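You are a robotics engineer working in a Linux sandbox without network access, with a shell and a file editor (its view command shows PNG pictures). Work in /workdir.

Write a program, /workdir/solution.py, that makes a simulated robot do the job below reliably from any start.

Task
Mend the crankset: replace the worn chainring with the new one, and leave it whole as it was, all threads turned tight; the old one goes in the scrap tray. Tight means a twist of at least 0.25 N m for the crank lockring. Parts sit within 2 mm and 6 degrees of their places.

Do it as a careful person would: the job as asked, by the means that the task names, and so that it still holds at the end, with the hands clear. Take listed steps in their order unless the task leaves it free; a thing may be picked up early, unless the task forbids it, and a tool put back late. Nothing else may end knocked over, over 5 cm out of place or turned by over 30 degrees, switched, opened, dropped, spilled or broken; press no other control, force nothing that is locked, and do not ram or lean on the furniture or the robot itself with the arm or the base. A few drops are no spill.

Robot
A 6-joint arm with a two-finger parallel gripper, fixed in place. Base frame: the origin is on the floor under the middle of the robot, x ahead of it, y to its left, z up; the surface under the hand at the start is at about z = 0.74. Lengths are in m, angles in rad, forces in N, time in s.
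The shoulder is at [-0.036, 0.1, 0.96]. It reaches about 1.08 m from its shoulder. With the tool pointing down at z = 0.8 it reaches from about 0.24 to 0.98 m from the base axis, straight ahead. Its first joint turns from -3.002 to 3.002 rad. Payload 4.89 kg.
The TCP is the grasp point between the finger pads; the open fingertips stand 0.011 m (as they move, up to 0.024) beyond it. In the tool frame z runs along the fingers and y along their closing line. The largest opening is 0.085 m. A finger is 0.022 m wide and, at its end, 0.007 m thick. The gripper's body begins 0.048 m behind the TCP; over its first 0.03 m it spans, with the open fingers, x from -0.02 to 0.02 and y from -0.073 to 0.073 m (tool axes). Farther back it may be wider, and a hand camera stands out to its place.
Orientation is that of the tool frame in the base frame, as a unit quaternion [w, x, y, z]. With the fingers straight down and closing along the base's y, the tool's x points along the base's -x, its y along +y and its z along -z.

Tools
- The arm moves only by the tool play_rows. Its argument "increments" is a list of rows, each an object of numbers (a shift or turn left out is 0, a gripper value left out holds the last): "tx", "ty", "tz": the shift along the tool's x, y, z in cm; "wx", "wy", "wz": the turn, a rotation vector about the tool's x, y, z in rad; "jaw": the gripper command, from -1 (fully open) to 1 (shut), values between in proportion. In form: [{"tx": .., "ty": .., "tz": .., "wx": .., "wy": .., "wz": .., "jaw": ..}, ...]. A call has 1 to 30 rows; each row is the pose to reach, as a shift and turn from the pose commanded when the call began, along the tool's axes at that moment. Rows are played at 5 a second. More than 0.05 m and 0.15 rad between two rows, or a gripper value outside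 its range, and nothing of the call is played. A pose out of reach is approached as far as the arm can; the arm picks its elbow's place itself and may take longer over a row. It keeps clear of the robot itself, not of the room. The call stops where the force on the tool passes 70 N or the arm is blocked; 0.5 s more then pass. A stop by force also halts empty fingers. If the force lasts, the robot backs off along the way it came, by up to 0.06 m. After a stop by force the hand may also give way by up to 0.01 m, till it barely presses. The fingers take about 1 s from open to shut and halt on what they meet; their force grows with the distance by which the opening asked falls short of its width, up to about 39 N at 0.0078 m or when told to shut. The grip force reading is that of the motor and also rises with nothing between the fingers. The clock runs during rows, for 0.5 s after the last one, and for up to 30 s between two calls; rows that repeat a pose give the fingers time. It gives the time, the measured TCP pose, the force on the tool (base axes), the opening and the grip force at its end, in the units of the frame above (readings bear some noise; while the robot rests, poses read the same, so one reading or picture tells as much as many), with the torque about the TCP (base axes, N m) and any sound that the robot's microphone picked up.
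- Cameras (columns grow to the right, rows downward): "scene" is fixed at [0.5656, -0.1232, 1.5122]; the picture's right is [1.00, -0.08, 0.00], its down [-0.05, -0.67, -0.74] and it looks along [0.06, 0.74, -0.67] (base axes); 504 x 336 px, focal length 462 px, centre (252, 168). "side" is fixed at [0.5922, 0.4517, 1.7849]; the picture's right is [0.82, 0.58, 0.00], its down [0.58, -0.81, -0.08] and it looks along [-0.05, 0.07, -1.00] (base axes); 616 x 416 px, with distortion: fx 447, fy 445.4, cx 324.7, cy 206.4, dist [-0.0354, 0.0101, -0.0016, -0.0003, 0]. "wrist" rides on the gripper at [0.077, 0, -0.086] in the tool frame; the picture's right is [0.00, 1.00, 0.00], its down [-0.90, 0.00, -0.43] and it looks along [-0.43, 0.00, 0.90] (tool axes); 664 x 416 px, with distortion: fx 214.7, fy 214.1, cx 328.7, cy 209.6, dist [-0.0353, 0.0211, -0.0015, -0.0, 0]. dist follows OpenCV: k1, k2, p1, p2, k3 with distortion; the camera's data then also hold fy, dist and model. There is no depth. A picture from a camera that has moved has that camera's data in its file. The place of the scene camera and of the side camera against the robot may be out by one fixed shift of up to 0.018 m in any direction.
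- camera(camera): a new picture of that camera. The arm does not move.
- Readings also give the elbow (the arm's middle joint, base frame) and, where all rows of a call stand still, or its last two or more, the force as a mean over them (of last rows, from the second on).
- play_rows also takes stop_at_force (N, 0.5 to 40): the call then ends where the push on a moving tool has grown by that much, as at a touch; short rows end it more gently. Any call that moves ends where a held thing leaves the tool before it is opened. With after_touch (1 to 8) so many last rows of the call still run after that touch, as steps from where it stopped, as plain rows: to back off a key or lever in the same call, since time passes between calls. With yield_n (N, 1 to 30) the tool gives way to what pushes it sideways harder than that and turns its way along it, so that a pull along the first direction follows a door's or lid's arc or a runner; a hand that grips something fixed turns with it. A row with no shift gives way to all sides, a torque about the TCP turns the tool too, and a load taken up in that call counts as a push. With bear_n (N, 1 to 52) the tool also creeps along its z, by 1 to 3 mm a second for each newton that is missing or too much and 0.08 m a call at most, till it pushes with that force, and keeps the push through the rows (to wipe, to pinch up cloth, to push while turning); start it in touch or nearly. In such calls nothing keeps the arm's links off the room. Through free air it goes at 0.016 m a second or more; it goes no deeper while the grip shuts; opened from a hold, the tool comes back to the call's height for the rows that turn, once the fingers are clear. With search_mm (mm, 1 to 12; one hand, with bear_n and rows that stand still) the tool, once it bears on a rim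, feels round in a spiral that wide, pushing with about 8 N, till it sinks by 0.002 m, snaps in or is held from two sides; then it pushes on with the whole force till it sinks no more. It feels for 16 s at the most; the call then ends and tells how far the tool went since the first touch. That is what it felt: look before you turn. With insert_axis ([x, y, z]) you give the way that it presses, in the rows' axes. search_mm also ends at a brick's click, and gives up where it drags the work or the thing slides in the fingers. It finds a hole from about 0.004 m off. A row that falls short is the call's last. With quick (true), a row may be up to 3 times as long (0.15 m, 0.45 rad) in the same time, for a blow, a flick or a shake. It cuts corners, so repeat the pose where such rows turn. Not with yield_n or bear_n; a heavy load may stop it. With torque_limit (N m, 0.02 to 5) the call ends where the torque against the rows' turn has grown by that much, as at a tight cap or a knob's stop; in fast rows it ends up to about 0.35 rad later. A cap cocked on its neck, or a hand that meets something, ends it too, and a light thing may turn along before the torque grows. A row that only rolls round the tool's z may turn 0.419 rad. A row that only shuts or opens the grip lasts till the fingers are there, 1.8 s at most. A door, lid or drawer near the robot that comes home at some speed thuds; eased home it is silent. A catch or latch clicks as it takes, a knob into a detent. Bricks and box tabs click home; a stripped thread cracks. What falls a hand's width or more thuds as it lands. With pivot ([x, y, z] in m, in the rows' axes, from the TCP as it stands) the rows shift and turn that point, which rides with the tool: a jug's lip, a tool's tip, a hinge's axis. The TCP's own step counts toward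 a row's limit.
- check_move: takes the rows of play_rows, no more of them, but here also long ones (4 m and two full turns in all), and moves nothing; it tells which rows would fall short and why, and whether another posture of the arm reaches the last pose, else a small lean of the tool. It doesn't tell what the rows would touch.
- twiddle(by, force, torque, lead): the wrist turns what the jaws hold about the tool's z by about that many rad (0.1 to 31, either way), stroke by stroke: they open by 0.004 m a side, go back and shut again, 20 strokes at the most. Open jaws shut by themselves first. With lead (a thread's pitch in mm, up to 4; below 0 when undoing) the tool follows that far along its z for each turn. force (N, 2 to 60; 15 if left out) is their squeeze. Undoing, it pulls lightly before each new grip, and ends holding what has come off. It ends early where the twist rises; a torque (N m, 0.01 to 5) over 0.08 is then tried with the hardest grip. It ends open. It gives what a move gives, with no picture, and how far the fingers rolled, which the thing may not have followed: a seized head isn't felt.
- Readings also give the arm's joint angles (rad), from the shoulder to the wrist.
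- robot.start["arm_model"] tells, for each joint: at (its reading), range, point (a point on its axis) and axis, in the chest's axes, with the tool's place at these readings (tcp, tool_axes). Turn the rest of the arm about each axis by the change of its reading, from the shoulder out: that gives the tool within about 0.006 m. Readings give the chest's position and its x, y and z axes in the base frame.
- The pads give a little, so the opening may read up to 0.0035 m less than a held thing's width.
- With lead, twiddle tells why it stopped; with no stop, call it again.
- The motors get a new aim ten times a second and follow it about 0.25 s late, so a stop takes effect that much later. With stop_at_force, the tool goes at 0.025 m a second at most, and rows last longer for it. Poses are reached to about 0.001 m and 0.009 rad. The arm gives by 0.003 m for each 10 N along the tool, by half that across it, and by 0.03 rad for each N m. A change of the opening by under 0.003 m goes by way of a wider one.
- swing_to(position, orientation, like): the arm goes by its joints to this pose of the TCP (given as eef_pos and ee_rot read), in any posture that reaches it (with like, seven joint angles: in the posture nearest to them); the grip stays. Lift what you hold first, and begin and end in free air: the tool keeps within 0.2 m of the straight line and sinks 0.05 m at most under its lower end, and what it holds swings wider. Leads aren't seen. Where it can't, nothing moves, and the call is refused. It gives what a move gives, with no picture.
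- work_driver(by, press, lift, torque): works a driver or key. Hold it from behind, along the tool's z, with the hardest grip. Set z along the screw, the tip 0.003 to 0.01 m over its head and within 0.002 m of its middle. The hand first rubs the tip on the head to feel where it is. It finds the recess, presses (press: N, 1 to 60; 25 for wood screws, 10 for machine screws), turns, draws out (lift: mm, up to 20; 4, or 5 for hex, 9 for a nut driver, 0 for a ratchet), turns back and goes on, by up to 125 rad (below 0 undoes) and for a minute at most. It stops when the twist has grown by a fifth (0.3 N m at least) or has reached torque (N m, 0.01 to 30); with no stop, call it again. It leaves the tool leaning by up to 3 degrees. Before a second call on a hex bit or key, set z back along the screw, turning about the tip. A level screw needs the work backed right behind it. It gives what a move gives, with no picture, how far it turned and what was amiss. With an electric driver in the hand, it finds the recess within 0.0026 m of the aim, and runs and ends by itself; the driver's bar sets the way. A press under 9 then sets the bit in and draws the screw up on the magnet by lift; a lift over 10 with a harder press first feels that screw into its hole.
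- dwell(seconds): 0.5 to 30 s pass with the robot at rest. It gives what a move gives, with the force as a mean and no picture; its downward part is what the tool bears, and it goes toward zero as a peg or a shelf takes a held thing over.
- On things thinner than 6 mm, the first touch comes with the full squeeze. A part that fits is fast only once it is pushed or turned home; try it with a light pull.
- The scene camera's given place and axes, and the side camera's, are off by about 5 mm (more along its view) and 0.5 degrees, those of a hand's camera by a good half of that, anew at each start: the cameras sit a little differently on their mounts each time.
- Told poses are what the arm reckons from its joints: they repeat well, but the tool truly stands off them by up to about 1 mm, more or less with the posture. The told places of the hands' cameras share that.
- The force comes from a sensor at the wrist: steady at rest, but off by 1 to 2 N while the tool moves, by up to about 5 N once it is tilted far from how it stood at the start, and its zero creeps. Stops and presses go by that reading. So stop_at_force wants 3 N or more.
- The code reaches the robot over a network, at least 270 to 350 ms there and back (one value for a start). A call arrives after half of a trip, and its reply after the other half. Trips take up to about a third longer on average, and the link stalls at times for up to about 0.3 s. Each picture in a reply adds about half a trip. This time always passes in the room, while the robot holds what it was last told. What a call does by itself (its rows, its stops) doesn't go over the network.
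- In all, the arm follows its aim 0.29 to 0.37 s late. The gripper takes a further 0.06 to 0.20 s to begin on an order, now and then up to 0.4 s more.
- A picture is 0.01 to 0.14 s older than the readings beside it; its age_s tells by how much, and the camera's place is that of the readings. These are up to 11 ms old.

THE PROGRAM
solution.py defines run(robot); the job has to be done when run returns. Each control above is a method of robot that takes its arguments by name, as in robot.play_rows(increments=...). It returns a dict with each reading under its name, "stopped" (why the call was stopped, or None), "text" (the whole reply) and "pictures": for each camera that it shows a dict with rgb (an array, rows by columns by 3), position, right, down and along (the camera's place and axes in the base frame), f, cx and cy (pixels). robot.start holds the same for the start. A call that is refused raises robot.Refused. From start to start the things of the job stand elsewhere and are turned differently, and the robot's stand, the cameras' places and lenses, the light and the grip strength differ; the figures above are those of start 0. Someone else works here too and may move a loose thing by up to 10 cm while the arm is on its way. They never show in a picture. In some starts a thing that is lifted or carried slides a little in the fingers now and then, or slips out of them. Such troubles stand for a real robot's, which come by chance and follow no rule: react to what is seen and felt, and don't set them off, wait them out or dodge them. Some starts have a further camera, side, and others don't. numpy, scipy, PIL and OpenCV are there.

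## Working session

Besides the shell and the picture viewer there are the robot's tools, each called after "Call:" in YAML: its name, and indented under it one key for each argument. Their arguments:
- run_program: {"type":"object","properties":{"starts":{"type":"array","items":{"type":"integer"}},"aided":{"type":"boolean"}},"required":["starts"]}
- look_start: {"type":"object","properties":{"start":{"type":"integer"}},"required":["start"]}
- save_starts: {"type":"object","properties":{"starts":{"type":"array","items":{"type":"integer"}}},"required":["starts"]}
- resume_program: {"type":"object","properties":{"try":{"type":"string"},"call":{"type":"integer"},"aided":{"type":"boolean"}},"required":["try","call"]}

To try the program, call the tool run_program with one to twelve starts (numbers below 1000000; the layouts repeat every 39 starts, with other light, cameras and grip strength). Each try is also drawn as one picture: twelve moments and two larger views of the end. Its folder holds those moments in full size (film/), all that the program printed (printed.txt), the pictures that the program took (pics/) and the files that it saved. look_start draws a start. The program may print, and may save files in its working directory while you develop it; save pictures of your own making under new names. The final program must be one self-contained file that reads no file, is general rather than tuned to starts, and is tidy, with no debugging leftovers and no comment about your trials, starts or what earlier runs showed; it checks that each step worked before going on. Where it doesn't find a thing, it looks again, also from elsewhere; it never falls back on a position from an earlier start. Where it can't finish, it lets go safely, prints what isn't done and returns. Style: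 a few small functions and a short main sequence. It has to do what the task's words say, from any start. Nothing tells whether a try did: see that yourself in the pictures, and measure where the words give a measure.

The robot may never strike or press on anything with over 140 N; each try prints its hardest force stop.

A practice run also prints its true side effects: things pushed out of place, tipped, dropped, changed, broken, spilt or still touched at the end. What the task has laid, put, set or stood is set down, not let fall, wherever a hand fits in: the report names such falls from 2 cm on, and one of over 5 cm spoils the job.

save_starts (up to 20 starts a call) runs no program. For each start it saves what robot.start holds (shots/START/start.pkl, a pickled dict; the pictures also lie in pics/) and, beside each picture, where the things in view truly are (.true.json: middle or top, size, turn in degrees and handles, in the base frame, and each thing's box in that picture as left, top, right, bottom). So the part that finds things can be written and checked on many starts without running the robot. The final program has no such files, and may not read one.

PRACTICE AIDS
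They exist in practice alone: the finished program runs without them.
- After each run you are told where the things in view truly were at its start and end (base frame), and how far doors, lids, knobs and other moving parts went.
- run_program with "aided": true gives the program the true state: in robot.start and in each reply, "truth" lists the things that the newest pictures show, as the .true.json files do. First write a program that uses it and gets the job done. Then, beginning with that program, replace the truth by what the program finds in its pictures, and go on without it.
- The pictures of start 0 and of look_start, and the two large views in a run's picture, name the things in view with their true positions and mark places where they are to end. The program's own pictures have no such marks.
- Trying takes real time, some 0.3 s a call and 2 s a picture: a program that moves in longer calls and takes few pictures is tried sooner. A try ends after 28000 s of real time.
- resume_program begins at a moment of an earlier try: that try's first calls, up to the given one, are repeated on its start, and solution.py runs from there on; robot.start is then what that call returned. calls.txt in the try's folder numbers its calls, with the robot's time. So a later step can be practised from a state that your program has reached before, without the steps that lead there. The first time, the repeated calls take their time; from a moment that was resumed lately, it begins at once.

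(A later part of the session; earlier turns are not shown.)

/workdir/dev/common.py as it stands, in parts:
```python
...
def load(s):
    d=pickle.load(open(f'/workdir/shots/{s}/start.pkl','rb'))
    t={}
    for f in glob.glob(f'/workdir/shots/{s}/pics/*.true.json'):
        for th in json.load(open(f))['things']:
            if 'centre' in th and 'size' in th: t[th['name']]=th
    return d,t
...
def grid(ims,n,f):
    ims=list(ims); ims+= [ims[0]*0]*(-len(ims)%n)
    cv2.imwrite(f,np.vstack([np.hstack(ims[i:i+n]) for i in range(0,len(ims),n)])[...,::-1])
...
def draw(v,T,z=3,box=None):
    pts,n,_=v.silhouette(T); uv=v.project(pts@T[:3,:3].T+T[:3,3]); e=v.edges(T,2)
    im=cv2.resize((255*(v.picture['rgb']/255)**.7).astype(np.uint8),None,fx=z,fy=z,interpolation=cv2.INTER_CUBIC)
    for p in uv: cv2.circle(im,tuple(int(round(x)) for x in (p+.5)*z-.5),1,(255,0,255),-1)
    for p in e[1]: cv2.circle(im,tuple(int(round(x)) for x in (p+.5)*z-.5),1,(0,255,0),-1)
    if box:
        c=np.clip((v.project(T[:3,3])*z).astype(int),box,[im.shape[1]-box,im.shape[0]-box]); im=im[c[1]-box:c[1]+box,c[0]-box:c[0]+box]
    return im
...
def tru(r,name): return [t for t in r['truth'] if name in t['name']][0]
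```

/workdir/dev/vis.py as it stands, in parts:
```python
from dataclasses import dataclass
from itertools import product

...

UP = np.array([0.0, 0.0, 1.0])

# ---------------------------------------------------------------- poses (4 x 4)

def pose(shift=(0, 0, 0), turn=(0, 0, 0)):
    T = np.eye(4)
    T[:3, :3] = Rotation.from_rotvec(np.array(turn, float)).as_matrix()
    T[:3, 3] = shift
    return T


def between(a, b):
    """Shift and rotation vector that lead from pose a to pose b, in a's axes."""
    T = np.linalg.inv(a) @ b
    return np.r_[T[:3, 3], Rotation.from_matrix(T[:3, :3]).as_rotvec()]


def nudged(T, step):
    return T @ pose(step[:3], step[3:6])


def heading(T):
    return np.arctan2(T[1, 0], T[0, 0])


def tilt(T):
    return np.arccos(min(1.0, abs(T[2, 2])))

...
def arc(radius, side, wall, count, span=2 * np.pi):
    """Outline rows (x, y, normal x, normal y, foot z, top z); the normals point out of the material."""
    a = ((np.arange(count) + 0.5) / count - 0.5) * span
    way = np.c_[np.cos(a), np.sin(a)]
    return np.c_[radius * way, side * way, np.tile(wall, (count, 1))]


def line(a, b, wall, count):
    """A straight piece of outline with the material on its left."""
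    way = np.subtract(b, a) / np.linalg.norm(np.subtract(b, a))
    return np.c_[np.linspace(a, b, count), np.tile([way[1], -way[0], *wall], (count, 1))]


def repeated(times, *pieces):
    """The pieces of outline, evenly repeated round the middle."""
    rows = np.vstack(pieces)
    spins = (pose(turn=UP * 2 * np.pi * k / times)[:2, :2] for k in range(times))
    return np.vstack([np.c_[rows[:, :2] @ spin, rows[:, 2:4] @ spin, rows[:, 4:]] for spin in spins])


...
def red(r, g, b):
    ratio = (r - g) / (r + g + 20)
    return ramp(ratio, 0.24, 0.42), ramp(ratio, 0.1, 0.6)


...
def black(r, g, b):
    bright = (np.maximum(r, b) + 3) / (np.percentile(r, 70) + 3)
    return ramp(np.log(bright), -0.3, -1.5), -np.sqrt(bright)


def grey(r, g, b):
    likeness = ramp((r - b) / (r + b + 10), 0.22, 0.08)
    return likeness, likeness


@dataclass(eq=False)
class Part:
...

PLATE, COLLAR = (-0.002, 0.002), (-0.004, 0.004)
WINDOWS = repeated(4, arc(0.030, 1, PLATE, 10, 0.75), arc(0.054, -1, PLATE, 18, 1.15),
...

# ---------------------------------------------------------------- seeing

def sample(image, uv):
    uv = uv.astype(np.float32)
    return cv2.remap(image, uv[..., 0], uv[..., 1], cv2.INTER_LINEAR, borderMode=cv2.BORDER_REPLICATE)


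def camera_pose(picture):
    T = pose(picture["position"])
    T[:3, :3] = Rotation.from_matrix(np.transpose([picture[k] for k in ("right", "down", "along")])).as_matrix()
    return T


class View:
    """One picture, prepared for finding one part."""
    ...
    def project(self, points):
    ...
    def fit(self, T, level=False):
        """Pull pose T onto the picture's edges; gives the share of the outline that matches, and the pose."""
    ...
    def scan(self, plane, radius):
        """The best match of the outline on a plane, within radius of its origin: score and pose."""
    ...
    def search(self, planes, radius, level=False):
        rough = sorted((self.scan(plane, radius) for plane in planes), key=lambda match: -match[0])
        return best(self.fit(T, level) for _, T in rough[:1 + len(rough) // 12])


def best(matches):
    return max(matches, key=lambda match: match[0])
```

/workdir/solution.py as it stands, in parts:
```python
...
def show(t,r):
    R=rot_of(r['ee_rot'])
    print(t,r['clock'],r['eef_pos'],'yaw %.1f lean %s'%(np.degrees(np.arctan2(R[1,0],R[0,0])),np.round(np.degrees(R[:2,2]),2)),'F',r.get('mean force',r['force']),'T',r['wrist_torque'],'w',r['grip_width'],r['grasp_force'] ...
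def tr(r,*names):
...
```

View /workdir/dev/a.png

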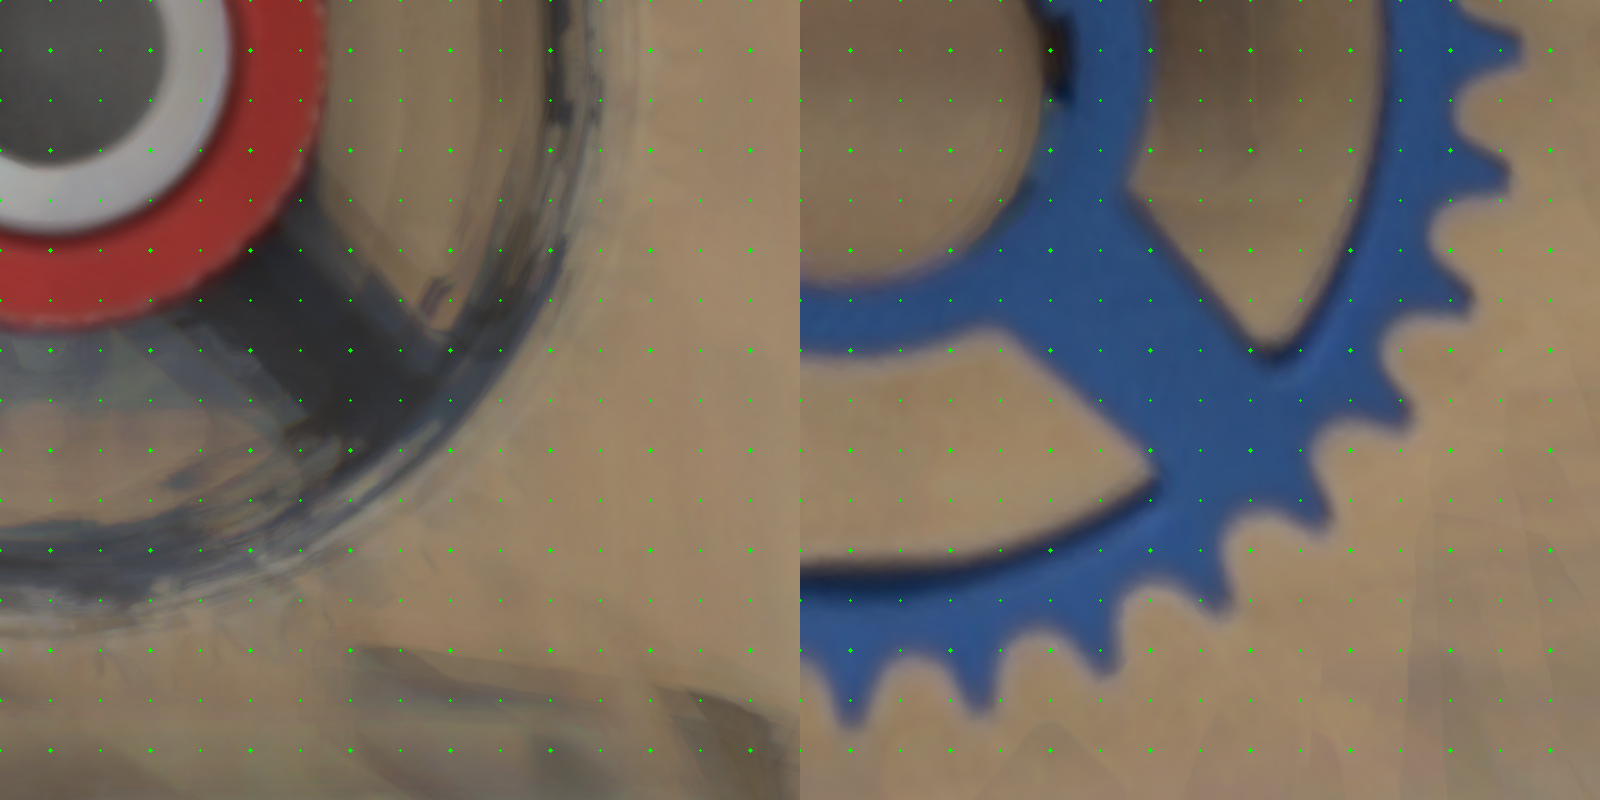

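```bash
cd /workdir/dev; python3 - <<'E'
s=open('vis.py').read()
a=s.index('PLATE, COLLAR'); b=s.index('# ---------------------------------------------------------------- seeing')
s=s[:a]+'''PLATE, COLLAR = (0.0, 0.002), (-0.003, 0.0037)
WINDOWS = repeated(4, arc(0.0299, 1, PLATE, 12, 0.85), arc(0.0539, -1, PLATE, 20, 1.15),
                   line((0.0293, 0.0174), (0.0404, 0.0303), PLATE, 9),
                   line((0.0404, -0.0303), (0.0293, -0.0174), PLATE, 9))
KNURL = arc(0.0279, 1, COLLAR, 72)
LOCKRING = Part("lockring", np.vstack([KNURL, arc(0.0183, -1, COLLAR, 48)]), 0.009, red, 0.004, 1, 0.055)
MOUNTED = Part("lockring", np.vstack([KNURL, arc(0.0187, -1, (0.0034, 0.0034), 48)]), 0.009, red, 0.004, 1, 0.055)
WORN = Part("worn chainring", np.vstack([WINDOWS, arc(0.0593, 1, (0.0018, 0.002), 96)]), 0.004, black, 0.0025, 12, 0.060)
NEW = Part("new chainring", WINDOWS, 0.004, blue, 0.003, 12, 0.060)
TRAY = Part("scrap tray", repeated(4, line((0.09, -0.075), (0.09, 0.075), (0, 0), 30)), 0.0, grey, 0.007, 15)

'''+s[b:]
s+='''

def calibrate(shots, mount, seat):
    """Fit the camera's mount and the chainring's pose to (picture, tool pose) pairs."""
    views = [(View(picture, None, part), tool, pose(UP * height))
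             for picture, tool in shots for part, height in ((WORN, 0), (MOUNTED, 0.0065))]

    def placed(step):
        for view, tool, offset in views:
            view.camera = tool @ nudged(mount, step[:6])
            yield view, seat @ pose(step[6:9], UP * step[9]) @ offset

    def misfit(step, edges):
        return np.concatenate([view.misfit(T, e) for (view, T), e in zip(placed(step), edges)] + [50 * step])

    step = np.zeros(10)
    for reach in (14, 10, 7, 5, 3, 2, 2):
        edges = [view.edges(T, reach) for view, T in placed(step)]
        step = least_squares(misfit, step, args=(edges,), loss="cauchy", f_scale=reach / 4, max_nfev=15).x
    share = np.sum(abs(misfit(step, edges)) < 0.8) / sum(len(view.part.outline) for view, _, _ in views)
    return share, nudged(mount, step[:6]), seat @ pose(step[6:9], UP * step[9])
'''
open('vis.py','w').write(s)
E
cat > t3.py <<'E'
from common import *; from vis import *; import time
U=np.array([1000]*3+[57.3]*3); inv=np.linalg.inv
def shot(f):
    r=pickle.load(open(f,'rb')); T=pose(r['p']); T[:3,:3]=r['R']; return r['pictures']['wrist'],T,r
if __name__=='__main__':
  M={}
  for s in (0,1,2,4,7,8,22,24):
    for sel in (range(9),(0,1,3,4,6,8),(1,2,4,7,8)):
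        sh=[shot(f'../runs/011_start{s}/L{k}.pkl') for k in sel]; t0=time.time()
        TL=pose(tru(sh[0][2],'worn')['centre'],UP*np.pi/4); m0=inv(sh[0][1])@camera_pose(sh[0][0])
        A=[];B=[]
        for p,T,_ in sh:
            sc,F=View(p,T@m0,WORN).search([pose(TL[:3,3]+UP*z) for z in np.arange(-.012,.013,.004)],.03,True)
            A.append(np.c_[np.eye(3),-T[:3,:3]]); B.append((F-TL)[:3,3])
        x=np.linalg.lstsq(np.vstack(A),np.hstack(B))[0]
        sc,m,seat=calibrate([q[:2] for q in sh],pose(x[3:])@m0,pose(x[:3])@TL)
        A=np.vstack([np.c_[np.eye(3),T[:3,:3]] for p,T,_ in sh]); bb=np.linalg.lstsq(A,np.hstack([p['position']-T[:3,3] for p,T,_ in sh]))[0]
        print(s,'%.2f'%sc,x[:3]*1000,(seat-TL)[:3,3]*1000,'%.2f'%(heading(seat)*57.3),m[:3,3]*1000,'bias',bb*1000,'%.1f'%(time.time()-t0))
        M.setdefault(s,m)
  pickle.dump(M,open('mounts.pkl','wb'))
E
python3 t3.py
cat > t4.py <<'E'
from t3 import *
res={}
for s in range(40):
    d,t=load(s); tray=[th for th in json.load(open(f'../shots/{s}/pics/000_scene.true.json'))['things'] if 'top' in th][0]
    for cam in ('scene','side'):
        p=d['pictures'][cam]
        for part in (MOUNTED,NEW,TRAY,WORN):
            c=np.array(t[part.name]['centre']) if part is not TRAY else np.add(tray['top'],[0,0,.026])
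            if part is WORN and s>8: continue
            sc,T=View(p,camera_pose(p),part).scan(pose([.4,.4,c[2]]),.7)
            res.setdefault((cam,part.name),[]).append((sc,np.linalg.norm(T[:3,3]-c)*1000))
for k,v in res.items():
    v=np.array(v); ok=v[:,1]<50; print(k,'bad',[(int(i),round(v[i,0].item(),2)) for i in np.where(~ok)[0]],'score',np.percentile(v[ok,0],[0,50,100]),'err',v[ok,1].max().round())
E
time python3 t4.py
```

```text
0 0.72 [-0.31  0.48 -0.09] [-0.35  0.47  0.01] 43.93 [ 71.66   5.08 -84.91] bias [  0.74   0.1   -0.7   77.01   0.12 -87.06] 1.4
0 0.73 [-0.32  0.55 -0.05] [-0.35  0.55  0.19] 43.94 [ 71.77   5.01 -85.02] bias [  0.82   0.07  -0.78  77.03   0.11 -87.11] 0.9
0 0.73 [-0.29  0.43 -0.3 ] [-0.36  0.38 -0.05] 45.01 [ 71.93   3.96 -84.67] bias [  0.63   0.17  -0.03  77.05   0.2  -86.32] 0.8
1 0.71 [ 0.49  0.15 -0.69] [ 0.46  0.13 -0.54] 44.69 [ 78.74   4.14 -92.3 ] bias [  0.22  -0.52   0.23  76.27   0.11 -86.42] 1.4
1 0.70 [ 0.46  0.17 -0.66] [ 0.44  0.14 -0.5 ] 44.70 [ 78.87   3.97 -92.22] bias [  0.32  -0.44   0.07  76.31   0.14 -86.56] 0.9
1 0.72 [ 0.58  0.08 -0.99] [ 0.5   0.09 -0.8 ] 45.02 [ 78.89   3.73 -92.16] bias [  0.11  -0.56   0.75  76.34   0.1  -85.94] 0.7
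2 0.67 [-0.23  0.26 -0.9 ] [-0.23  0.23 -0.7 ] 45.26 [ 75.19  -1.33 -92.53] bias [ -0.68  -0.01  -0.12  76.72  -0.08 -86.73] 1.4
2 0.67 [-0.25  0.32 -0.9 ] [-0.25  0.31 -0.69] 45.67 [ 75.08  -2.01 -92.71] bias [ -0.74  -0.06  -0.05  76.75  -0.11 -86.74] 0.9
2 0.66 [-0.18  0.15  0.1 ] [-0.18  0.13  0.2 ] 44.89 [ 75.34  -0.88 -93.31] bias [ -0.71   0.1   -0.81  76.69  -0.07 -87.25] 0.8
4 0.69 [-0.16  0.31 -1.59] [-0.18  0.31 -1.45] 46.05 [ 75.02   0.56 -87.39] bias [  0.27   0.42   0.59  76.19  -0.   -86.38] 1.4
4 0.70 [-0.18  0.2  -1.5 ] [-0.21  0.22 -1.4 ] 46.06 [ 75.03   0.45 -87.42] bias [  0.24   0.45   0.54  76.25  -0.03 -86.46] 0.9
4 0.70 [-0.    0.47 -3.68] [-0.03  0.48 -3.34] 44.99 [ 75.22   1.46 -85.52] bias [  0.24   0.45   0.87  76.26   0.04 -86.19] 0.8
7 0.72 [ 0.42 -0.49 -1.49] [ 0.41 -0.52 -1.41] 44.68 [ 77.91  -1.04 -85.38] bias [  0.16   0.61   0.02  76.27   0.18 -86.71] 1.4
7 0.71 [ 0.38 -0.44 -1.57] [ 0.34 -0.45 -1.48] 44.70 [ 77.75  -1.21 -85.43] bias [  0.14   0.61   0.14  76.2    0.22 -86.68] 0.9
7 0.71 [ 0.4  -0.5  -1.55] [ 0.38 -0.57 -1.73] 44.14 [ 77.87  -0.48 -85.07] bias [  0.23   0.62   0.26  76.26   0.22 -86.41] 0.8
8 0.68 [-0.49  0.24 -0.64] [-0.5   0.24 -0.32] 45.50 [ 74.97   0.63 -84.31] bias [  0.34   0.56   0.1   76.25  -0.   -86.51] 1.4
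8 0.69 [-0.42  0.25 -0.65] [-0.4   0.27 -0.32] 45.35 [ 74.96   0.76 -84.27] bias [  0.28   0.58   0.11  76.26   0.04 -86.49] 0.9
8 0.68 [-0.52  0.19  0.03] [-0.56  0.22  0.89] 45.16 [ 75.     0.79 -85.52] bias [  0.24   0.54   0.59  76.34  -0.14 -86.06] 0.8
22 0.73 [ 1.34 -1.   -0.38] [ 1.29 -1.02 -0.47] 45.01 [ 73.4   -1.33 -85.1 ] bias [  0.12   0.54   0.13  76.37  -0.07 -86.51] 1.4
22 0.75 [ 1.35 -1.02 -0.23] [ 1.3  -1.05 -0.27] 45.08 [ 73.44  -1.39 -85.18] bias [  0.12   0.56  -0.    76.42  -0.05 -86.49] 0.9
22 0.72 [ 1.39 -1.    0.18] [ 1.32 -1.02  0.37] 44.98 [ 73.57  -1.41 -85.83] bias [  0.1    0.52  -0.34  76.3   -0.13 -87.09] 0.8
24 0.71 [-0.46  0.28 -0.72] [-0.47  0.29 -0.72] 44.73 [ 80.88  -1.08 -90.15] bias [  0.06  -0.71  -0.36  76.19  -0.02 -87.07] 1.4
24 0.70 [-0.45  0.31 -0.74] [-0.43  0.31 -0.74] 44.63 [ 80.95  -1.07 -90.02] bias [  0.1   -0.73  -0.32  76.18   0.06 -86.98] 0.9
24 0.72 [-0.47  0.23 -0.81] [-0.5   0.24 -0.6 ] 45.03 [ 80.8   -1.5  -90.39] bias [  0.01  -0.64  -0.26  76.21   0.08 -87.11] 0.8Traceback (most recent call last):
  File "/workdir/dev/t4.py", line 8, in <module>
    c=np.array(t[part.name]['centre']) if part is not TRAY else np.add(tray['top'],[0,0,.026])
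               ~^^^^^^^^^^^
KeyError: 'lockring'

real	0m0.300s
user	0m0.434s
sys	0m0.032s
```

```bash
cd /workdir/dev; sed -i 's/Part("lockring"/Part("crank lockring"/' vis.py; time python3 t4.py
cat > t5.py <<'E'
from t3 import *
m=pickle.load(open('mounts.pkl','rb'))[0]; ims=[]
for f,part in (('007_start0/lock_held',LOCKRING),('007_start0/lock_set',LOCKRING),('007_start0/lock_table',LOCKRING),('008_start0/lock_a',LOCKRING),('008_start0/lock_b',LOCKRING),('008_start0/lock_c',LOCKRING),('008_start0/t4',MOUNTED),('007_start0/old_c',WORN),('007_start0/old_f',WORN),('007_start0/old_g',WORN),('007_start0/old_h',WORN),('007_start0/old_h',TRAY),('007_start0/old_g',TRAY),('007_start0/new_a',NEW),('007_start0/new_d',NEW),('007_start0/new_e',NEW),('007_start0/new_f',NEW),('008_start0/new_f',NEW),('008_start0/new_g',NEW)):
    p,T,r=shot('../runs/'+f+'.pkl'); t=tru(r,part.name); c=np.array(t.get('centre') or np.add(t['top'],[0,0,.026]))
    v=View(p,T@m,part); sc,F=v.search([pose(c+UP*z) for z in (-.003,.003)],.03)
    print(f,part.name,'%.2f'%sc,(F[:3,3]-c)*1000,F[:2,2]*57.3,'%.1f'%((heading(F)*57.3-t['yaw']+45)%90-45),t.get('tilt'))
    if part in(LOCKRING,TRAY): ims.append(draw(v,F,3 if part is LOCKRING else 1,200))
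grid(ims,4,'a.png')
E
python3 t5.py
```

```text
('scene', 'crank lockring') bad [] score [0.4  0.75 0.88] err 33.0
('scene', 'new chainring') bad [] score [0.28 0.59 0.85] err 41.0
('scene', 'scrap tray') bad [(5, 0.35)] score [0.39 0.73 0.86] err 39.0
('scene', 'worn chainring') bad [] score [0.16 0.28 0.39] err 16.0
('side', 'crank lockring') bad [] score [0.68 0.89 0.93] err 13.0
('side', 'new chainring') bad [] score [0.42 0.79 0.88] err 13.0
('side', 'scrap tray') bad [] score [0.4  0.75 0.89] err 16.0
('side', 'worn chainring') bad [(1, 0.1), (2, 0.12), (7, 0.08)] score [0.22 0.32 0.35] err 10.0
007_start0/lock_held crank lockring 0.57 [-0.08  1.23 -0.27] [0.83 1.85] 41.0 0
007_start0/lock_set crank lockring 0.70 [ 1.35  1.24 -2.67] [-2.63 -1.26] 40.9 0
007_start0/lock_table crank lockring 0.72 [ 1.14  1.57 -4.21] [-8.16 -6.  ] 40.6 0
008_start0/lock_a crank lockring 0.75 [ 1.5   1.64 -3.18] [-4.28 -2.78] 40.9 0
008_start0/lock_b crank lockring 0.60 [-1.27 -1.12 -2.13] [6.4  2.04] -29.1 0
008_start0/lock_c crank lockring 0.52 [-0.96  0.09 -0.88] [4.14 1.77] -29.1 0
008_start0/t4 crank lockring 0.78 [ 0.96  0.97 -1.49] [-0.42 -0.94] 2.0 0
007_start0/old_c worn chainring 0.74 [-1.05  0.07 -0.56] [0.14 0.12] -1.1 0
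007_start0/old_f worn chainring 0.65 [-0.4  -0.58  0.16] [-0.19  0.14] -1.5 0
007_start0/old_g worn chainring 0.56 [ 0.09  0.2  -0.5 ] [-0.2   0.34] -0.6 0
007_start0/old_h worn chainring 0.97 [ 0.04  0.29 -0.25] [-0.17  0.1 ] -1.0 0
007_start0/old_h scrap tray 0.89 [-0.09 -0.03  0.07] [-0.24  0.2 ] -1.0 None
007_start0/old_g scrap tray 0.57 [-0.92 -1.15 -0.33] [-0.78 -0.42] -1.1 None
007_start0/new_a new chainring 0.92 [-0.07 -0.32  0.79] [ 0.09 -0.14] -1.3 0
007_start0/new_d new chainring 0.86 [ 0.22 -0.03  0.43] [-0.05 -0.77] -1.3 1
007_start0/new_e new chainring 0.80 [-0.73 -0.38  0.49] [-0.1  -0.57] -0.5 0
007_start0/new_f new chainring 0.79 [-0.39 -0.16  0.61] [-0.52 -0.66] -0.5 1
008_start0/new_f new chainring 0.76 [ 0.31 -0.47  0.25] [-0.02  0.6 ] -1.9 1
008_start0/new_g new chainring 0.95 [-0.54 -0.45  0.47] [-0.08  0.06] -1.2 0
real	0m12.551s
user	0m11.711s
sys	0m1.372s
```

View /workdir/dev/a.png

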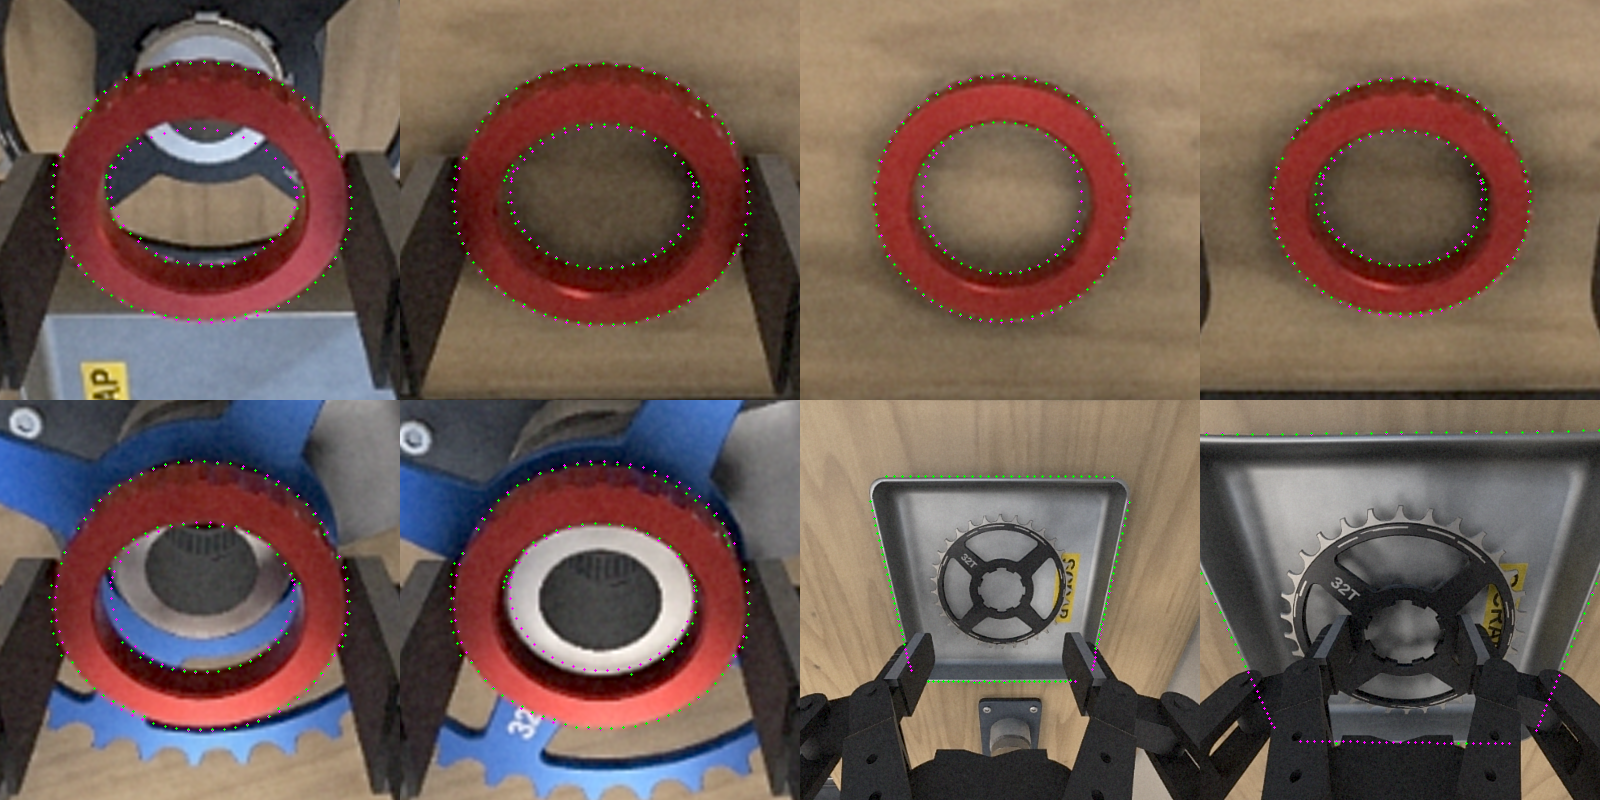

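```bash
cd /workdir/dev; python3 - <<'E'
s=open('vis.py').read()
s=s[:s.index('def calibrate')]
s=s.replace('''

def best(matches)''','''
    def by_label(self, T):
        """A chainring's pose, turned by quarters so that its lettered spoke lies between -x and -y."""
        along, across = np.meshgrid(np.linspace(0.035, 0.047, 13), np.linspace(-0.003, 0.003, 7))
        patch = np.dstack([across - along, -across - along, 0 * along + 0.003]) / np.sqrt(2)
        shade = np.float32(self.picture["rgb"][..., 0])
        options = [T @ pose(turn=UP * k * np.pi / 2) for k in range(4)]
        return max(options, key=lambda Q: sample(shade, self.project(patch @ Q[:3, :3].T + Q[:3, 3])).std())


def best(matches)''')
s+='''def calibrate(shots, mount, seat):
    """Fit the camera's mount and the crank's pose to (picture, tool pose) pairs taken at several wrist rolls."""
    views = [(View(picture, None, part), tool, pose(UP * height))
             for picture, tool in shots for part, height in ((WORN, 0), (MOUNTED, LOCKRING_RISE))]

    def adjusted(step):
        return pose((*step[:2], 0), (*step[2:4], 0)) @ mount, seat @ pose(step[4:7], UP * step[7])

    def placed(step):
        camera, crank = adjusted(step)
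        for view, tool, offset in views:
            view.camera = tool @ camera
            yield view, crank @ offset

    def misfit(step, edges):
        return np.concatenate([view.misfit(T, e) for (view, T), e in zip(placed(step), edges)] + [50 * step])

    step = np.zeros(8)
    for reach in (20, 14, 10, 7, 5, 3, 2, 2):
        edges = [view.edges(T, reach) for view, T in placed(step)]
        step = least_squares(misfit, step, args=(edges,), loss="cauchy", f_scale=reach / 4, max_nfev=15).x
    share = np.sum(abs(misfit(step, edges)) < 0.8) / sum(len(view.part.outline) for view, _, _ in views)
    return share, *adjusted(step)
'''
s=s.replace("UP = np.array([0.0, 0.0, 1.0])\n",'''UP = np.array([0.0, 0.0, 1.0])
BENCH = 0.74              # rough height of the bench, for the first look
SEAT_RISE = 0.060         # middle of the mounted chainring over the bench
LOCKRING_RISE = 0.0065    # middle of the tight lockring over that of the chainring
TRAY_RISE, TRAY_DEPTH = 0.030, 0.026
PITCH = 0.001
STROKE = 5.6              # the wrist's roll in one grip, rad
TIGHT = 0.45              # N m aimed at
''')
open('vis.py','w').write(s)
E
cat > mot.py <<'E'

# ---------------------------------------------------------------- the arm

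class Setback(Exception):
    """A step did not work."""


def tip(width):
    """How far the fingertips stand beyond the TCP at an opening."""
    return np.sqrt(0.0571 ** 2 - (width / 2 - 0.0065) ** 2) - 0.0329


def downward(turn, lean=0.0):
    """The tool pointing down, its camera side at a heading, its tip leaning away from that side."""
    return pose(turn=UP * turn) @ pose(turn=(np.pi, 0, 0)) @ pose(turn=(0, -lean, 0))


def facing(point):
    """The heading from a point to the robot: there the wrist's roll is near its middle."""
    return np.arctan2(-point[1], -point[0])


def raised(T, height):
    return pose(UP * height) @ T


def row(step):
    return dict(zip(("tx", "ty", "tz", "wx", "wy", "wz"), map(float, np.r_[100 * step[:3], step[3:]])))


class Arm:
    def __init__(self, robot):
        self.robot = robot
        self.read(robot.start)
        self.aim = self.tool
        self.mount = np.linalg.inv(self.tool) @ camera_pose(robot.start["pictures"]["wrist"])

    def read(self, reply):
        w, x, y, z = reply["ee_rot"]
        self.tool = pose(reply["eef_pos"], Rotation.from_quat([x, y, z, w]).as_rotvec())
        self.width, self.wrist = reply["grip_width"], reply["joint angles"][-1]
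        self.twist = reply["wrist_torque"][2]

    def play(self, steps, **options):
        """Play steps from the commanded pose and keep track of that pose; False if the call was stopped."""
        reply = self.robot.play_rows(increments=[row(step) for step in steps], **options)
        self.read(reply)
        self.aim = self.tool if reply["stopped"] else nudged(self.aim, steps[-1])
        return not reply["stopped"]

    def move(self, target, pace=0.03, **options):
        """Go straight to a pose by pace metres a row; False if stopped on the way."""
        while True:
            way = between(self.aim, target)
            length = np.linalg.norm(way[:3])
            count = int(max(length / pace, np.linalg.norm(way[3:]) / 0.12)) + 1
            if not self.play(np.linspace(way / count, way, count)[:30], **options):
                return False
            miss = between(self.aim, self.tool)
            self.aim = nudged(self.aim, miss * (1.0 if length > 0.1 or np.linalg.norm(miss[:3]) > 0.002 else 0.4))
            if count <= 30:
                return True

    def creep(self, target, pace=0.003, force=4):
        return self.move(target, pace, stop_at_force=force)

    def roll(self, angle, lead=0.0, pace=0.4, **options):
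        count = min(int(abs(angle) / pace) + 1, 30)
        way = np.array([0, 0, lead * angle / (2 * np.pi), 0, 0, angle])
        return self.play(np.linspace(way / count, way, count), **options)

    def grip(self, width):
        self.read(self.robot.play_rows(increments=[{"jaw": float(np.clip(1 - 2 * width / 0.085, -1, 1))}]))

    def holds(self, part):
        return abs(self.width - part.width) < 0.004

    def reaches(self, *targets):
        """Whether all these poses are in reach with a centimetre to spare."""
        for T in targets:
            further = pose(0.01 * np.r_[T[:2, 3], 0] / np.linalg.norm(T[:2, 3])) @ T
            way = [between(self.aim, Q) for Q in (self.aim @ pose(turn=-UP * self.wrist), further)]
            if "short" in self.robot.check_move(increments=[row(step) for step in way])["text"]:
                return False
        return True

    def picture(self, camera="wrist"):
        return self.robot.camera(camera=camera)["pictures"][camera]

    def view(self, part):
        return View(self.picture(), self.tool @ self.mount, part)

# ---------------------------------------------------------------- finding and carrying

LEANS = np.radians([0, 6, 12, 18, 24, 30])


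class Bench:
    """What is known of the bench, and how to find and carry things on it."""

    def __init__(self, robot):
        self.arm = Arm(robot)
        self.fixed_cameras = [name for name in ("side", "scene") if name in robot.start["pictures"]]
        self.seat = pose(UP * (BENCH + SEAT_RISE))
        self.known = {}
        self.held = None      # the part in the fingers
        self.hold = None      # its pose in the tool's axes

    @property
    def top(self):
        return self.seat[2, 3] - SEAT_RISE

    def clear(self, T):
        """Pose T, raised until the fingers and what they hold pass over everything."""
        sag = 0.068 * np.sin(tilt(T @ self.hold)) if self.held else 0.0
        return raised(T, max(0.0, self.seat[2, 3] + 0.047 + sag - T[2, 3]))

    def travel(self, target):
        """Rise clear, then go over the target."""
        arm = self.arm
        if self.clear(arm.aim)[2, 3] > arm.aim[2, 3] + 0.003:
            arm.creep(self.clear(arm.aim), 0.005, 15)
        if abs(arm.wrist + between(arm.aim, target)[5]) > 2.9 or abs(arm.wrist) > 2:
            arm.roll(-arm.wrist)
        arm.move(self.clear(target), 0.02 if self.held else 0.035)

    def look_at(self, part, point, height, turn=0.0):
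        """A view of a point from a camera that much over the crank; beside the held part, if there is one."""
        for lean, back in [(lean, 0) for lean in LEANS[:4]] + [(LEANS[3], back) for back in (0.06, 0.12, 0.2, 0.3)]:
            camera = downward(facing(point) + turn, lean) @ self.arm.mount
            camera[:3, 3] = point + camera[:3, 2] * (self.seat[2, 3] + height - point[2]) / camera[2, 2]
            aside = pose((0, -0.19 if self.held else 0, 0))
            tool = self.clear(pose(-back * np.r_[point[:2], 0]) @ camera @ np.linalg.inv(self.arm.mount) @ aside)
            if self.arm.reaches(tool):
                self.travel(tool)
                break
        return self.arm.view(part)

    def heights(self, part):
        """The heights at which a part's outline may lie."""
        if part is TRAY:
            return self.top + np.array([TRAY_RISE])
        if part is MOUNTED:
            return self.seat[2, 3] + np.array([0, 0.007, 0.014])
        return self.top + part.thickness / 2 + np.arange(0, 0.075, 0.008)

    def hints(self, part):
        """Places worth a look: where the part was, where the fixed cameras see it, and round about."""
        if part in self.known:
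            yield self.known[part][:3, 3], 0.0
        for name in self.fixed_cameras:
            picture = self.arm.picture(name)
            view = View(picture, camera_pose(picture), part)
            T = best(view.scan(pose(UP * z), 1.1) for z in self.heights(part)[::4])[1]
            if 0.3 < np.linalg.norm(T[:2, 3]) < 1.2:
                self.known.setdefault(part, T)
                yield T[:3, 3], 0.0
        middle = self.known.get(part, self.seat)[:3, 3]
        for side in (-1, 1):
            yield pose(turn=UP * 0.2 * side)[:3, :3] @ middle, 0.8 * side

    def find(self, part):
        """The part's pose, from a close look."""
        if part in self.known:
            found = self.confirm(part, self.known[part])
            if found is not None:
                return found
        for point, turn in self.hints(part):
            view = self.look_at(part, point, 0.22, turn)
            planes = [pose((*point[:2], z)) for z in self.heights(part)]
            share, T = view.search(planes, 0.2)
            if share < 0.6 and part.thickness and part is not MOUNTED:
                share, T = best([(share, T), view.search([p @ s for p in planes[::2] for s in SLOPES], 0.13)])
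            found = self.confirm(part, T, turn) if share > 0.25 else None
            if found is not None:
                return found
        raise Setback(f"the {part.name} was not found")

    def confirm(self, part, T, turn=0.0):
        view = self.look_at(part, T[:3, 3], 0.19 if part is TRAY else 0.145, turn)
        share, T = best([view.fit(T), view.search([raised(T, z) for z in (-0.004, 0.004)], 0.02)])
        if share < 0.4:
            return None
        self.known[part] = view.by_label(T) if part in (WORN, NEW) else T
        return self.known[part]

    def grasps(self, part, T, goal):
        """Tool poses in the part's axes that are in reach here and at the goal, the handiest first."""
        square = facing(T[:3, 3]) - heading(T)
        if part is LOCKRING:
            turns = square + np.radians([0, 90, 45, -45, 22, -22, 68, -68])
        else:
            turns = sorted(np.arange(4) * np.pi / 2, key=lambda turn: -np.cos(turn - square))[:3]
        for turn in turns:
            for lean in LEANS:
                room = (T[2, 3] - self.top - 0.0007 - 0.011 * np.sin(lean)) / np.cos(lean)
                bite = min(room, 0.0038 if part is LOCKRING else 0.007)
                grasp = downward(turn, lean) @ pose(UP * (bite - tip(part.width)))
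                if self.arm.reaches(self.clear(T @ grasp), self.clear(self.tool_for(part, goal, np.linalg.inv(grasp)))):
                    yield grasp
                    break

    def tool_for(self, part, goal, hold):
        """The tool pose that brings a part so held to its goal; only the new chainring's heading matters."""
        tool = goal @ np.linalg.inv(hold)
        if part is NEW:
            return tool
        return goal @ pose(turn=UP * (facing(goal[:3, 3]) - heading(tool))) @ np.linalg.inv(hold)

    def pick(self, part, T, goal, choice):
        arm = self.arm
        options = list(islice(self.grasps(part, T, goal), choice + 1))
        if not options:
            raise Setback(f"the {part.name} is out of reach")
        grasp = options[choice % len(options)]
        ready = T @ pose(UP * 0.022) @ grasp
        self.travel(ready)
        arm.grip(part.width + 0.010)
        arm.creep(ready, 0.005)
        share, T = arm.view(part).fit(T, level=True)
        if share < 0.35:
            raise Setback(f"the {part.name} is no longer there")
        self.known[part] = T
        if not arm.creep(T @ grasp) and between(arm.tool, T @ grasp)[2] > 0.003:
            raise Setback(f"the fingers met something beside the {part.name}")
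        arm.grip(0)
        self.held, self.hold = part, np.linalg.inv(arm.tool) @ T
        self.check_hold()

    def check_hold(self):
        self.known[self.held] = self.arm.tool @ self.hold
        if not self.arm.holds(self.held):
            raise Setback(f"the {self.held.name} is not in the fingers")

    def see_hold(self):
        """Measure how the part now lies in the fingers."""
        self.check_hold()
        view, tool = self.arm.view(self.held), self.arm.tool
        middle = pose(self.hold[:3, 3])
        slides = [np.eye(4)] + [nudged(np.eye(4), side * step) for side in (-1, 1)
                                for step in np.diag([0.006, 0, 0.006, 0, 0.3, 0.15]) if step.any()]
        share, T = best(view.fit(tool @ middle @ slide @ np.linalg.inv(middle) @ self.hold) for slide in slides)
        if share > 0.3:
            self.hold = np.linalg.inv(tool) @ T

    def carry(self, goal, gap):
        """Bring the held part to that far over its goal."""
        self.arm.creep(self.clear(self.arm.aim), 0.004, 15)
        self.see_hold()
        self.travel(self.tool_for(self.held, goal, self.hold))
        self.see_hold()
        self.arm.creep(raised(self.tool_for(self.held, goal, self.hold), gap), 0.005)
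        self.see_hold()

    def lower(self, goal, gap):
        """Line the held part up that far over its goal and lower it to a touch; gives how far over it then stands."""
        tool = self.tool_for(self.held, goal, self.hold)
        self.arm.creep(raised(tool, gap), 0.004)
        self.check_hold()
        self.arm.creep(raised(tool, -0.003), 0.002)
        self.see_hold()
        return (self.arm.tool @ self.hold)[2, 3] - goal[2, 3]

    def let_go(self):
        """Open the fingers a little and draw them back."""
        if self.held:
            self.arm.grip(self.held.width + 0.010)
        self.held = None
        self.arm.creep(self.clear(self.arm.aim), 0.005, 15)
        self.arm.grip(0.085)

    def put_down(self):
        """Lower whatever is in the fingers until it rests, and let go."""
        if self.held and self.arm.width > 0.002:
            self.arm.creep(raised(self.arm.aim, self.top + 0.015 - self.arm.aim[2, 3]))
        self.let_go()

    def bring(self, part, goal, place, arrived):
        """Take a part to its goal, over again until a look shows it there."""
        misses, problem = 0, None
        for _ in range(10):
            if not self.held:
                T = self.find(part)
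                if arrived(T):
                    return
            try:
                if not self.held:
                    misses += 1
                    self.pick(part, T, goal(), misses - 1)
                    misses = 0
                place()
                problem = Setback(f"the {part.name} does not stay in its place")
                self.let_go()
            except Setback as setback:
                problem = setback
                self.put_down()
        raise problem

# ---------------------------------------------------------------- the job

def survey(bench):
    """Find the crank, calibrate the hand's camera on it, and feel its height."""
    arm = bench.arm
    for _ in range(3):
        point = bench.find(MOUNTED)[:3, 3] - UP * LOCKRING_RISE
        view = arm.view(WORN)
        seat = view.search([pose(point + UP * z) for z in np.arange(-0.012, 0.013, 0.004)], 0.015, level=True)[1]
        bench.travel(pose(seat[:3, 3] + UP * 0.047) @ downward(facing(point)))
        shots = []
        for wrist in (0.0, -1.25, -2.5, 1.25, 2.5):
            arm.roll(wrist - arm.wrist)
            arm.read(arm.robot.dwell(seconds=0.5))
            shots.append((arm.picture(), arm.tool))
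        share, mount, seat = calibrate(shots, arm.mount, seat)
        if share < 0.45:
            continue
        arm.grip(0.038)
        over = pose(seat[:3, 3] + UP * (0.011 + tip(arm.width))) @ downward(heading(arm.aim))
        arm.creep(raised(over, 0.012))
        if not arm.creep(raised(over, -0.015), 0.001):
            error = arm.tool[2, 3] - over[2, 3]
            arm.mount = pose(-UP * error) @ mount
            bench.seat = View(shots[0][0], shots[0][1] @ arm.mount, WORN).by_label(raised(seat, error))
            bench.known[WORN] = bench.seat
            return
    raise Setback("the crank could not be measured")


def free_spot(bench):
    """A pose for the lockring on bare wood, near the crank and on the robot's side of it."""
    wish = bench.seat[:3, 3] * (1 - 0.14 / np.linalg.norm(bench.seat[:2, 3]))
    wish[2] = bench.top
    view = bench.look_at(WOOD, wish, 0.2)
    cell = 0.004
    x, y = np.meshgrid(*[np.arange(-0.2, 0.2, cell)] * 2)
    points = wish + np.dstack([x, y, 0 * x])
    wood = cv2.medianBlur(np.uint8(sample(view.likeness, view.project(points)) > 0.5), 3)
    room = cv2.distanceTransform(np.pad(wood, 1), cv2.DIST_L2, 5)[1:-1, 1:-1] * cell
    room = np.minimum(room, np.linalg.norm(points[..., :2] - bench.seat[:2, 3], axis=2) - 0.068)
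    merit = np.minimum(room, 0.075) - 0.1 * np.hypot(x, y)
    spot = np.unravel_index(np.argmax(merit), merit.shape)
    if room[spot] < 0.04:
        raise Setback("no free place for the lockring was seen")
    return pose(points[spot] + UP * LOCKRING.thickness / 2)


def grip_lockring(bench, lift, wrist, opening=0.0):
    """Close the fingers on the lockring on its thread, that far over its seat, with the wrist at a given roll."""
    arm = bench.arm
    middle = pose(bench.seat[:3, 3] + UP * (LOCKRING_RISE + lift - 0.003 + tip(LOCKRING.width)))
    arm.grip(0.066)
    if np.linalg.norm((arm.tool - middle)[:2, 3]) > 0.003:
        bench.travel(middle @ downward(facing(middle[:3, 3])))
    arm.roll(wrist - arm.wrist)
    arm.creep(middle @ downward(heading(arm.aim)), force=8)
    arm.grip(opening)
    if not arm.holds(LOCKRING):
        raise Setback("the fingers did not close on the lockring")


def comes_off(arm):
    """Pull lightly on the gripped lockring; if the thread holds it, relax again."""
    before = arm.tool[2, 3]
    pull = np.array([0, 0, -0.003, 0, 0, 0])
    if not arm.play([pull / 2, pull, pull]) or arm.tool[2, 3] - before > 0.0018:
        return True
    arm.play([-pull])
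    return False


def unscrew(bench):
    """Turn the lockring until it is off its thread, and keep hold of it."""
    arm = bench.arm
    for stroke in range(12):
        lift = min(stroke * STROKE / (2 * np.pi) * PITCH, 0.004)
        grip_lockring(bench, lift, STROKE / 2)
        arm.roll(-STROKE, PITCH, torque_limit=1.5)
        if comes_off(arm):
            bench.held, bench.hold = LOCKRING, pose(UP * (tip(LOCKRING.width) - 0.003), (np.pi, 0, 0))
            return
    raise Setback("the lockring does not come off")


def remove_lockring(bench):
    spot = free_spot(bench)
    unscrew(bench)

    def place():
        bench.carry(spot, 0.012)
        bench.lower(spot, 0.006)

    bench.bring(LOCKRING, lambda: spot, place,
                lambda T: T[2, 3] < bench.top + 0.012 and np.linalg.norm((T - bench.seat)[:2, 3]) > 0.11)


def scrap_worn_chainring(bench):
    def floor():
        return pose(bench.known[TRAY][:3, 3] + UP * (WORN.thickness / 2 - TRAY_DEPTH))

    def place():
        for _ in range(4):
            bench.carry(floor(), TRAY_DEPTH + 0.012)
            if bench.arm.view(TRAY).fit(bench.known[TRAY], level=True)[0] > 0.2 and bench.lower(floor(), 0.016) < 0.014:
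                return
            bench.find(TRAY)

    def in_tray(T):
        x, y, z = between(bench.find(TRAY), T)[:3]
        return max(abs(x), abs(y)) < 0.025 and z < 0.008 - TRAY_DEPTH

    bench.bring(WORN, floor, place, in_tray)


def on_splines(bench, T):
    off = between(bench.seat, T)
    return np.linalg.norm(off[:2]) < 0.002 and off[2] < 0.0015 and np.linalg.norm(off[3:]) < np.radians(5)


def fit_new_chainring(bench):
    def place():
        bench.carry(bench.seat, 0.02)
        gap = 0.016
        for x, y, turn in ((0, 0, 0), (0, 0, 0), (0, 0, 2), (0, 0, -2), (1, 0, 0), (-1, 0, 0), (0, 1, 0), (0, -1, 0)):
            left = bench.lower(bench.seat @ pose((0.0007 * x, 0.0007 * y, 0), UP * np.radians(turn)), gap)
            if left < 0.0013:
                return
            gap = left + 0.003

    bench.bring(NEW, lambda: bench.seat, place, lambda T: on_splines(bench, T))


def start_lockring(bench):
    """Set the lockring on the start of its thread."""
    start = raised(bench.seat, LOCKRING_RISE + 0.004)

    def place():
        bench.carry(start, 0.014)
        for x, y in ((0, 0), (0, 0), (1, 0), (-1, 0), (0, 1), (0, -1)):
            if bench.lower(start @ pose((0.0012 * x, 0.0012 * y, 0)), 0.009) < 0.002:
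                return

    def on_thread(T):
        T = bench.arm.view(MOUNTED).fit(T)[1]
        return np.linalg.norm((T - start)[:2, 3]) < 0.004 and T[2, 3] < start[2, 3] + 0.003

    bench.bring(LOCKRING, lambda: start, place, on_thread)


def tighten(bench):
    """Run the lockring down in a light grip, then twist it tight in small steps."""
    arm = bench.arm
    for stroke in range(8):
        lift = max(0.004 - (stroke + 1) * STROKE / (2 * np.pi) * PITCH, 0) + 0.0015
        grip_lockring(bench, lift, -STROKE / 2, LOCKRING.width - 0.0035)
        arm.play([np.array([0, 0, 0.001, 0, 0, 0])])
        if arm.roll(STROKE, PITCH, 0.3, torque_limit=0.12):
            continue
        grip_lockring(bench, 0.0, -1.0)
        twists = []
        while len(twists) < 25 and max(twists, default=0) < TIGHT:
            arm.roll(0.015)
            twists.append(arm.twist)
        if max(twists) > 0.33:
            arm.grip(0.066)
            bench.let_go()
            return
    raise Setback("the lockring does not tighten")


def check_crankset(bench):
    lockring = bench.find(MOUNTED)
    if abs(lockring[2, 3] - bench.seat[2, 3] - LOCKRING_RISE) > 0.002 or not on_splines(bench, bench.find(NEW)):
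        raise Setback("the crankset does not look whole")


def run(robot):
    bench = Bench(robot)
    steps = [survey, remove_lockring, scrap_worn_chainring, fit_new_chainring, start_lockring, tighten, check_crankset]
    while steps:
        try:
            steps[0](bench)
        except (Setback, robot.Refused) as problem:
            print(f"Stopped: {problem}. Not done:", ", ".join(step.__name__.replace("_", " ") for step in steps))
            bench.put_down()
            return
        steps.pop(0)
    print("The crankset is mended.")
E
python3 - <<'E'
s=open('vis.py').read()
s=s.replace("from itertools import product","from itertools import islice")
s=s.replace('''@dataclass''','''def brown(r, g, b):
    likeness = (1 - grey(r, g, b)[0]) * (1 - red(r, g, b)[0]) * (1 - black(r, g, b)[0] ** 2)
    return likeness, likeness


@dataclass''')
s=s.replace('''grey, 0.007, 15)
''','''grey, 0.007, 15)
WOOD = Part("bench", None, 0.0, brown, 0.0, 0)
SLOPES = [pose(turn=slope * np.array([np.cos(a), np.sin(a), 0]))
          for slope, count in ((0.2, 6), (0.4, 12), (0.6, 16)) for a in np.arange(count) * 2 * np.pi / count]
''')
open('vis.py','w').write(s)
E
cat > dbg.py <<'E'


# ======== development logging (not part of the final program)
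import pickle as _pk, time as _tm, sys as _sys
np.set_printoptions(precision=1, suppress=True, linewidth=200)
_L = open('log.txt', 'w'); _S = dict(n=0, truth=None, clock=0, shots=[])
def _log(*a, loud=False):
    print('%6.1f' % _S['clock'], *a, file=_L, flush=True)
    if loud: print('%.0f' % _S['clock'], *a)
def _fmt(x):
    if isinstance(x, np.ndarray) and x.shape == (4, 4): return f"<{x[:3,3]*1000} h{np.degrees(heading(x)):.1f} t{np.degrees(x[:2,2])}>"
    if isinstance(x, Part): return 'MOUNTED' if x is MOUNTED else x.name
    if isinstance(x, (tuple, list)): return '(' + ', '.join(_fmt(i) for i in x) + ')'
    if isinstance(x, float): return '%.4f' % x
    if isinstance(x, np.ndarray) and x.shape == (3,): return str(x * 1000)
    return str(x) if isinstance(x, (int, bool, str, np.bool_, type(None))) else '.'
def _true(part):
    for t in _S['truth'] or []:
        if t['name'] == part.name: return f"TRUE {t.get('centre') or t.get('top')} {t.get('yaw')} {t.get('tilt')}"
    return ''
class _R:
    def __init__(s, r): s.r = r; s.start = r.start; s.Refused = r.Refused
    def __getattr__(s, k):
        def f(**kw):
            r = getattr(s.r, k)(**kw); _S['n'] += 1
            if 'clock' in r: _S['clock'] = r['clock']
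            if k == 'camera':
                _S['truth'] = r.get('truth'); b = _S['b']
                _S['shots'].append(dict(pic=r['pictures'][kw['camera']], cam=kw['camera'], tool=b.arm.tool, mount=b.arm.mount, truth=r.get('truth'), seat=b.seat, width=b.arm.width, held=b.held and b.held.name, hold=b.hold, by=[_sys._getframe(i).f_code.co_name for i in range(2, 6)], clock=_S['clock']))
                _log('   #%d shot %d %s' % (_S['n'], len(_S['shots']) - 1, kw['camera']))
            elif k != 'check_move':
                rows = kw.get('increments', [{}])
                extra = {a: v for a, v in r.items() if a not in ('clock','eef_pos','ee_rot','force','wrist_torque','grip_width','grasp_force','stopped','text','truth','pictures','elbow','chest position','chest axes','joint angles','mean force') and not a.startswith(('joints', 'stopped'))}
                _log('   #%d' % _S['n'], len(rows), {a: round(v, 2) for a, v in rows[-1].items() if abs(v) > .015}, '->', r['eef_pos'], 'F', r['force'], 'T', r['wrist_torque'][2], 'w', r['grip_width'], r['grasp_force'], 'j', r['joint angles'][-1], (r['stopped'] or '')[8:60], extra or '')
                if extra: _log('EXTRA', str(extra)[:100], loud=True)
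            return r
        return f
def _wrap(o, name):
    g = o[name] if isinstance(o, dict) else getattr(o, name)
    def f(*a, **k):
        r = g(*a, **k); b = _S['b']; part = next((x for x in a if isinstance(x, Part)), b.held)
        _log(name, _fmt(a[1:]), '=', _fmt(r), *(('hold', _fmt(b.hold), _fmt(b.arm.tool @ b.hold)) if b.held else ()), _true(part) if part else '')
        return r
    f.__name__ = name
    o.__setitem__(name, f) if isinstance(o, dict) else setattr(o, name, f)
for _n in ('find', 'confirm', 'pick', 'see_hold', 'lower'): _wrap(Bench, _n)
for _n in ('search',): _wrap(View, _n)
for _n in ('calibrate', 'survey', 'free_spot', 'comes_off', 'remove_lockring', 'scrap_worn_chainring', 'fit_new_chainring', 'start_lockring', 'tighten', 'on_splines', 'lockring_lift', 'run_down', 'twist_tight'):
    if _n in globals(): _wrap(globals(), _n)
def _sb(self, *a): Exception.__init__(self, *a); 'stay' in a[0] or _log('SETBACK #%d' % _S['n'], *a, loud=True)
Setback.__init__ = _sb
_bi = Bench.__init__
def _init(self, r): _bi(self, r); _S['b'] = self
Bench.__init__ = _init
_run = run
def run(robot):
    try: _run(_R(robot))
    finally:
        _log('seat', _fmt(_S['b'].seat), 'cpu %.0f' % _tm.process_time())
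        _pk.dump(_S['shots'], open('shots.pkl', 'wb'))
E
cat > build.sh <<'E'
cd /workdir/dev; cat vis.py mot.py "$@" > ../solution.py; cat vis.py mot.py > full.py; python3 -c "import ast;ast.parse(open('../solution.py').read())"
E
sh build.sh dbg.py
```

```text
(no output)
```

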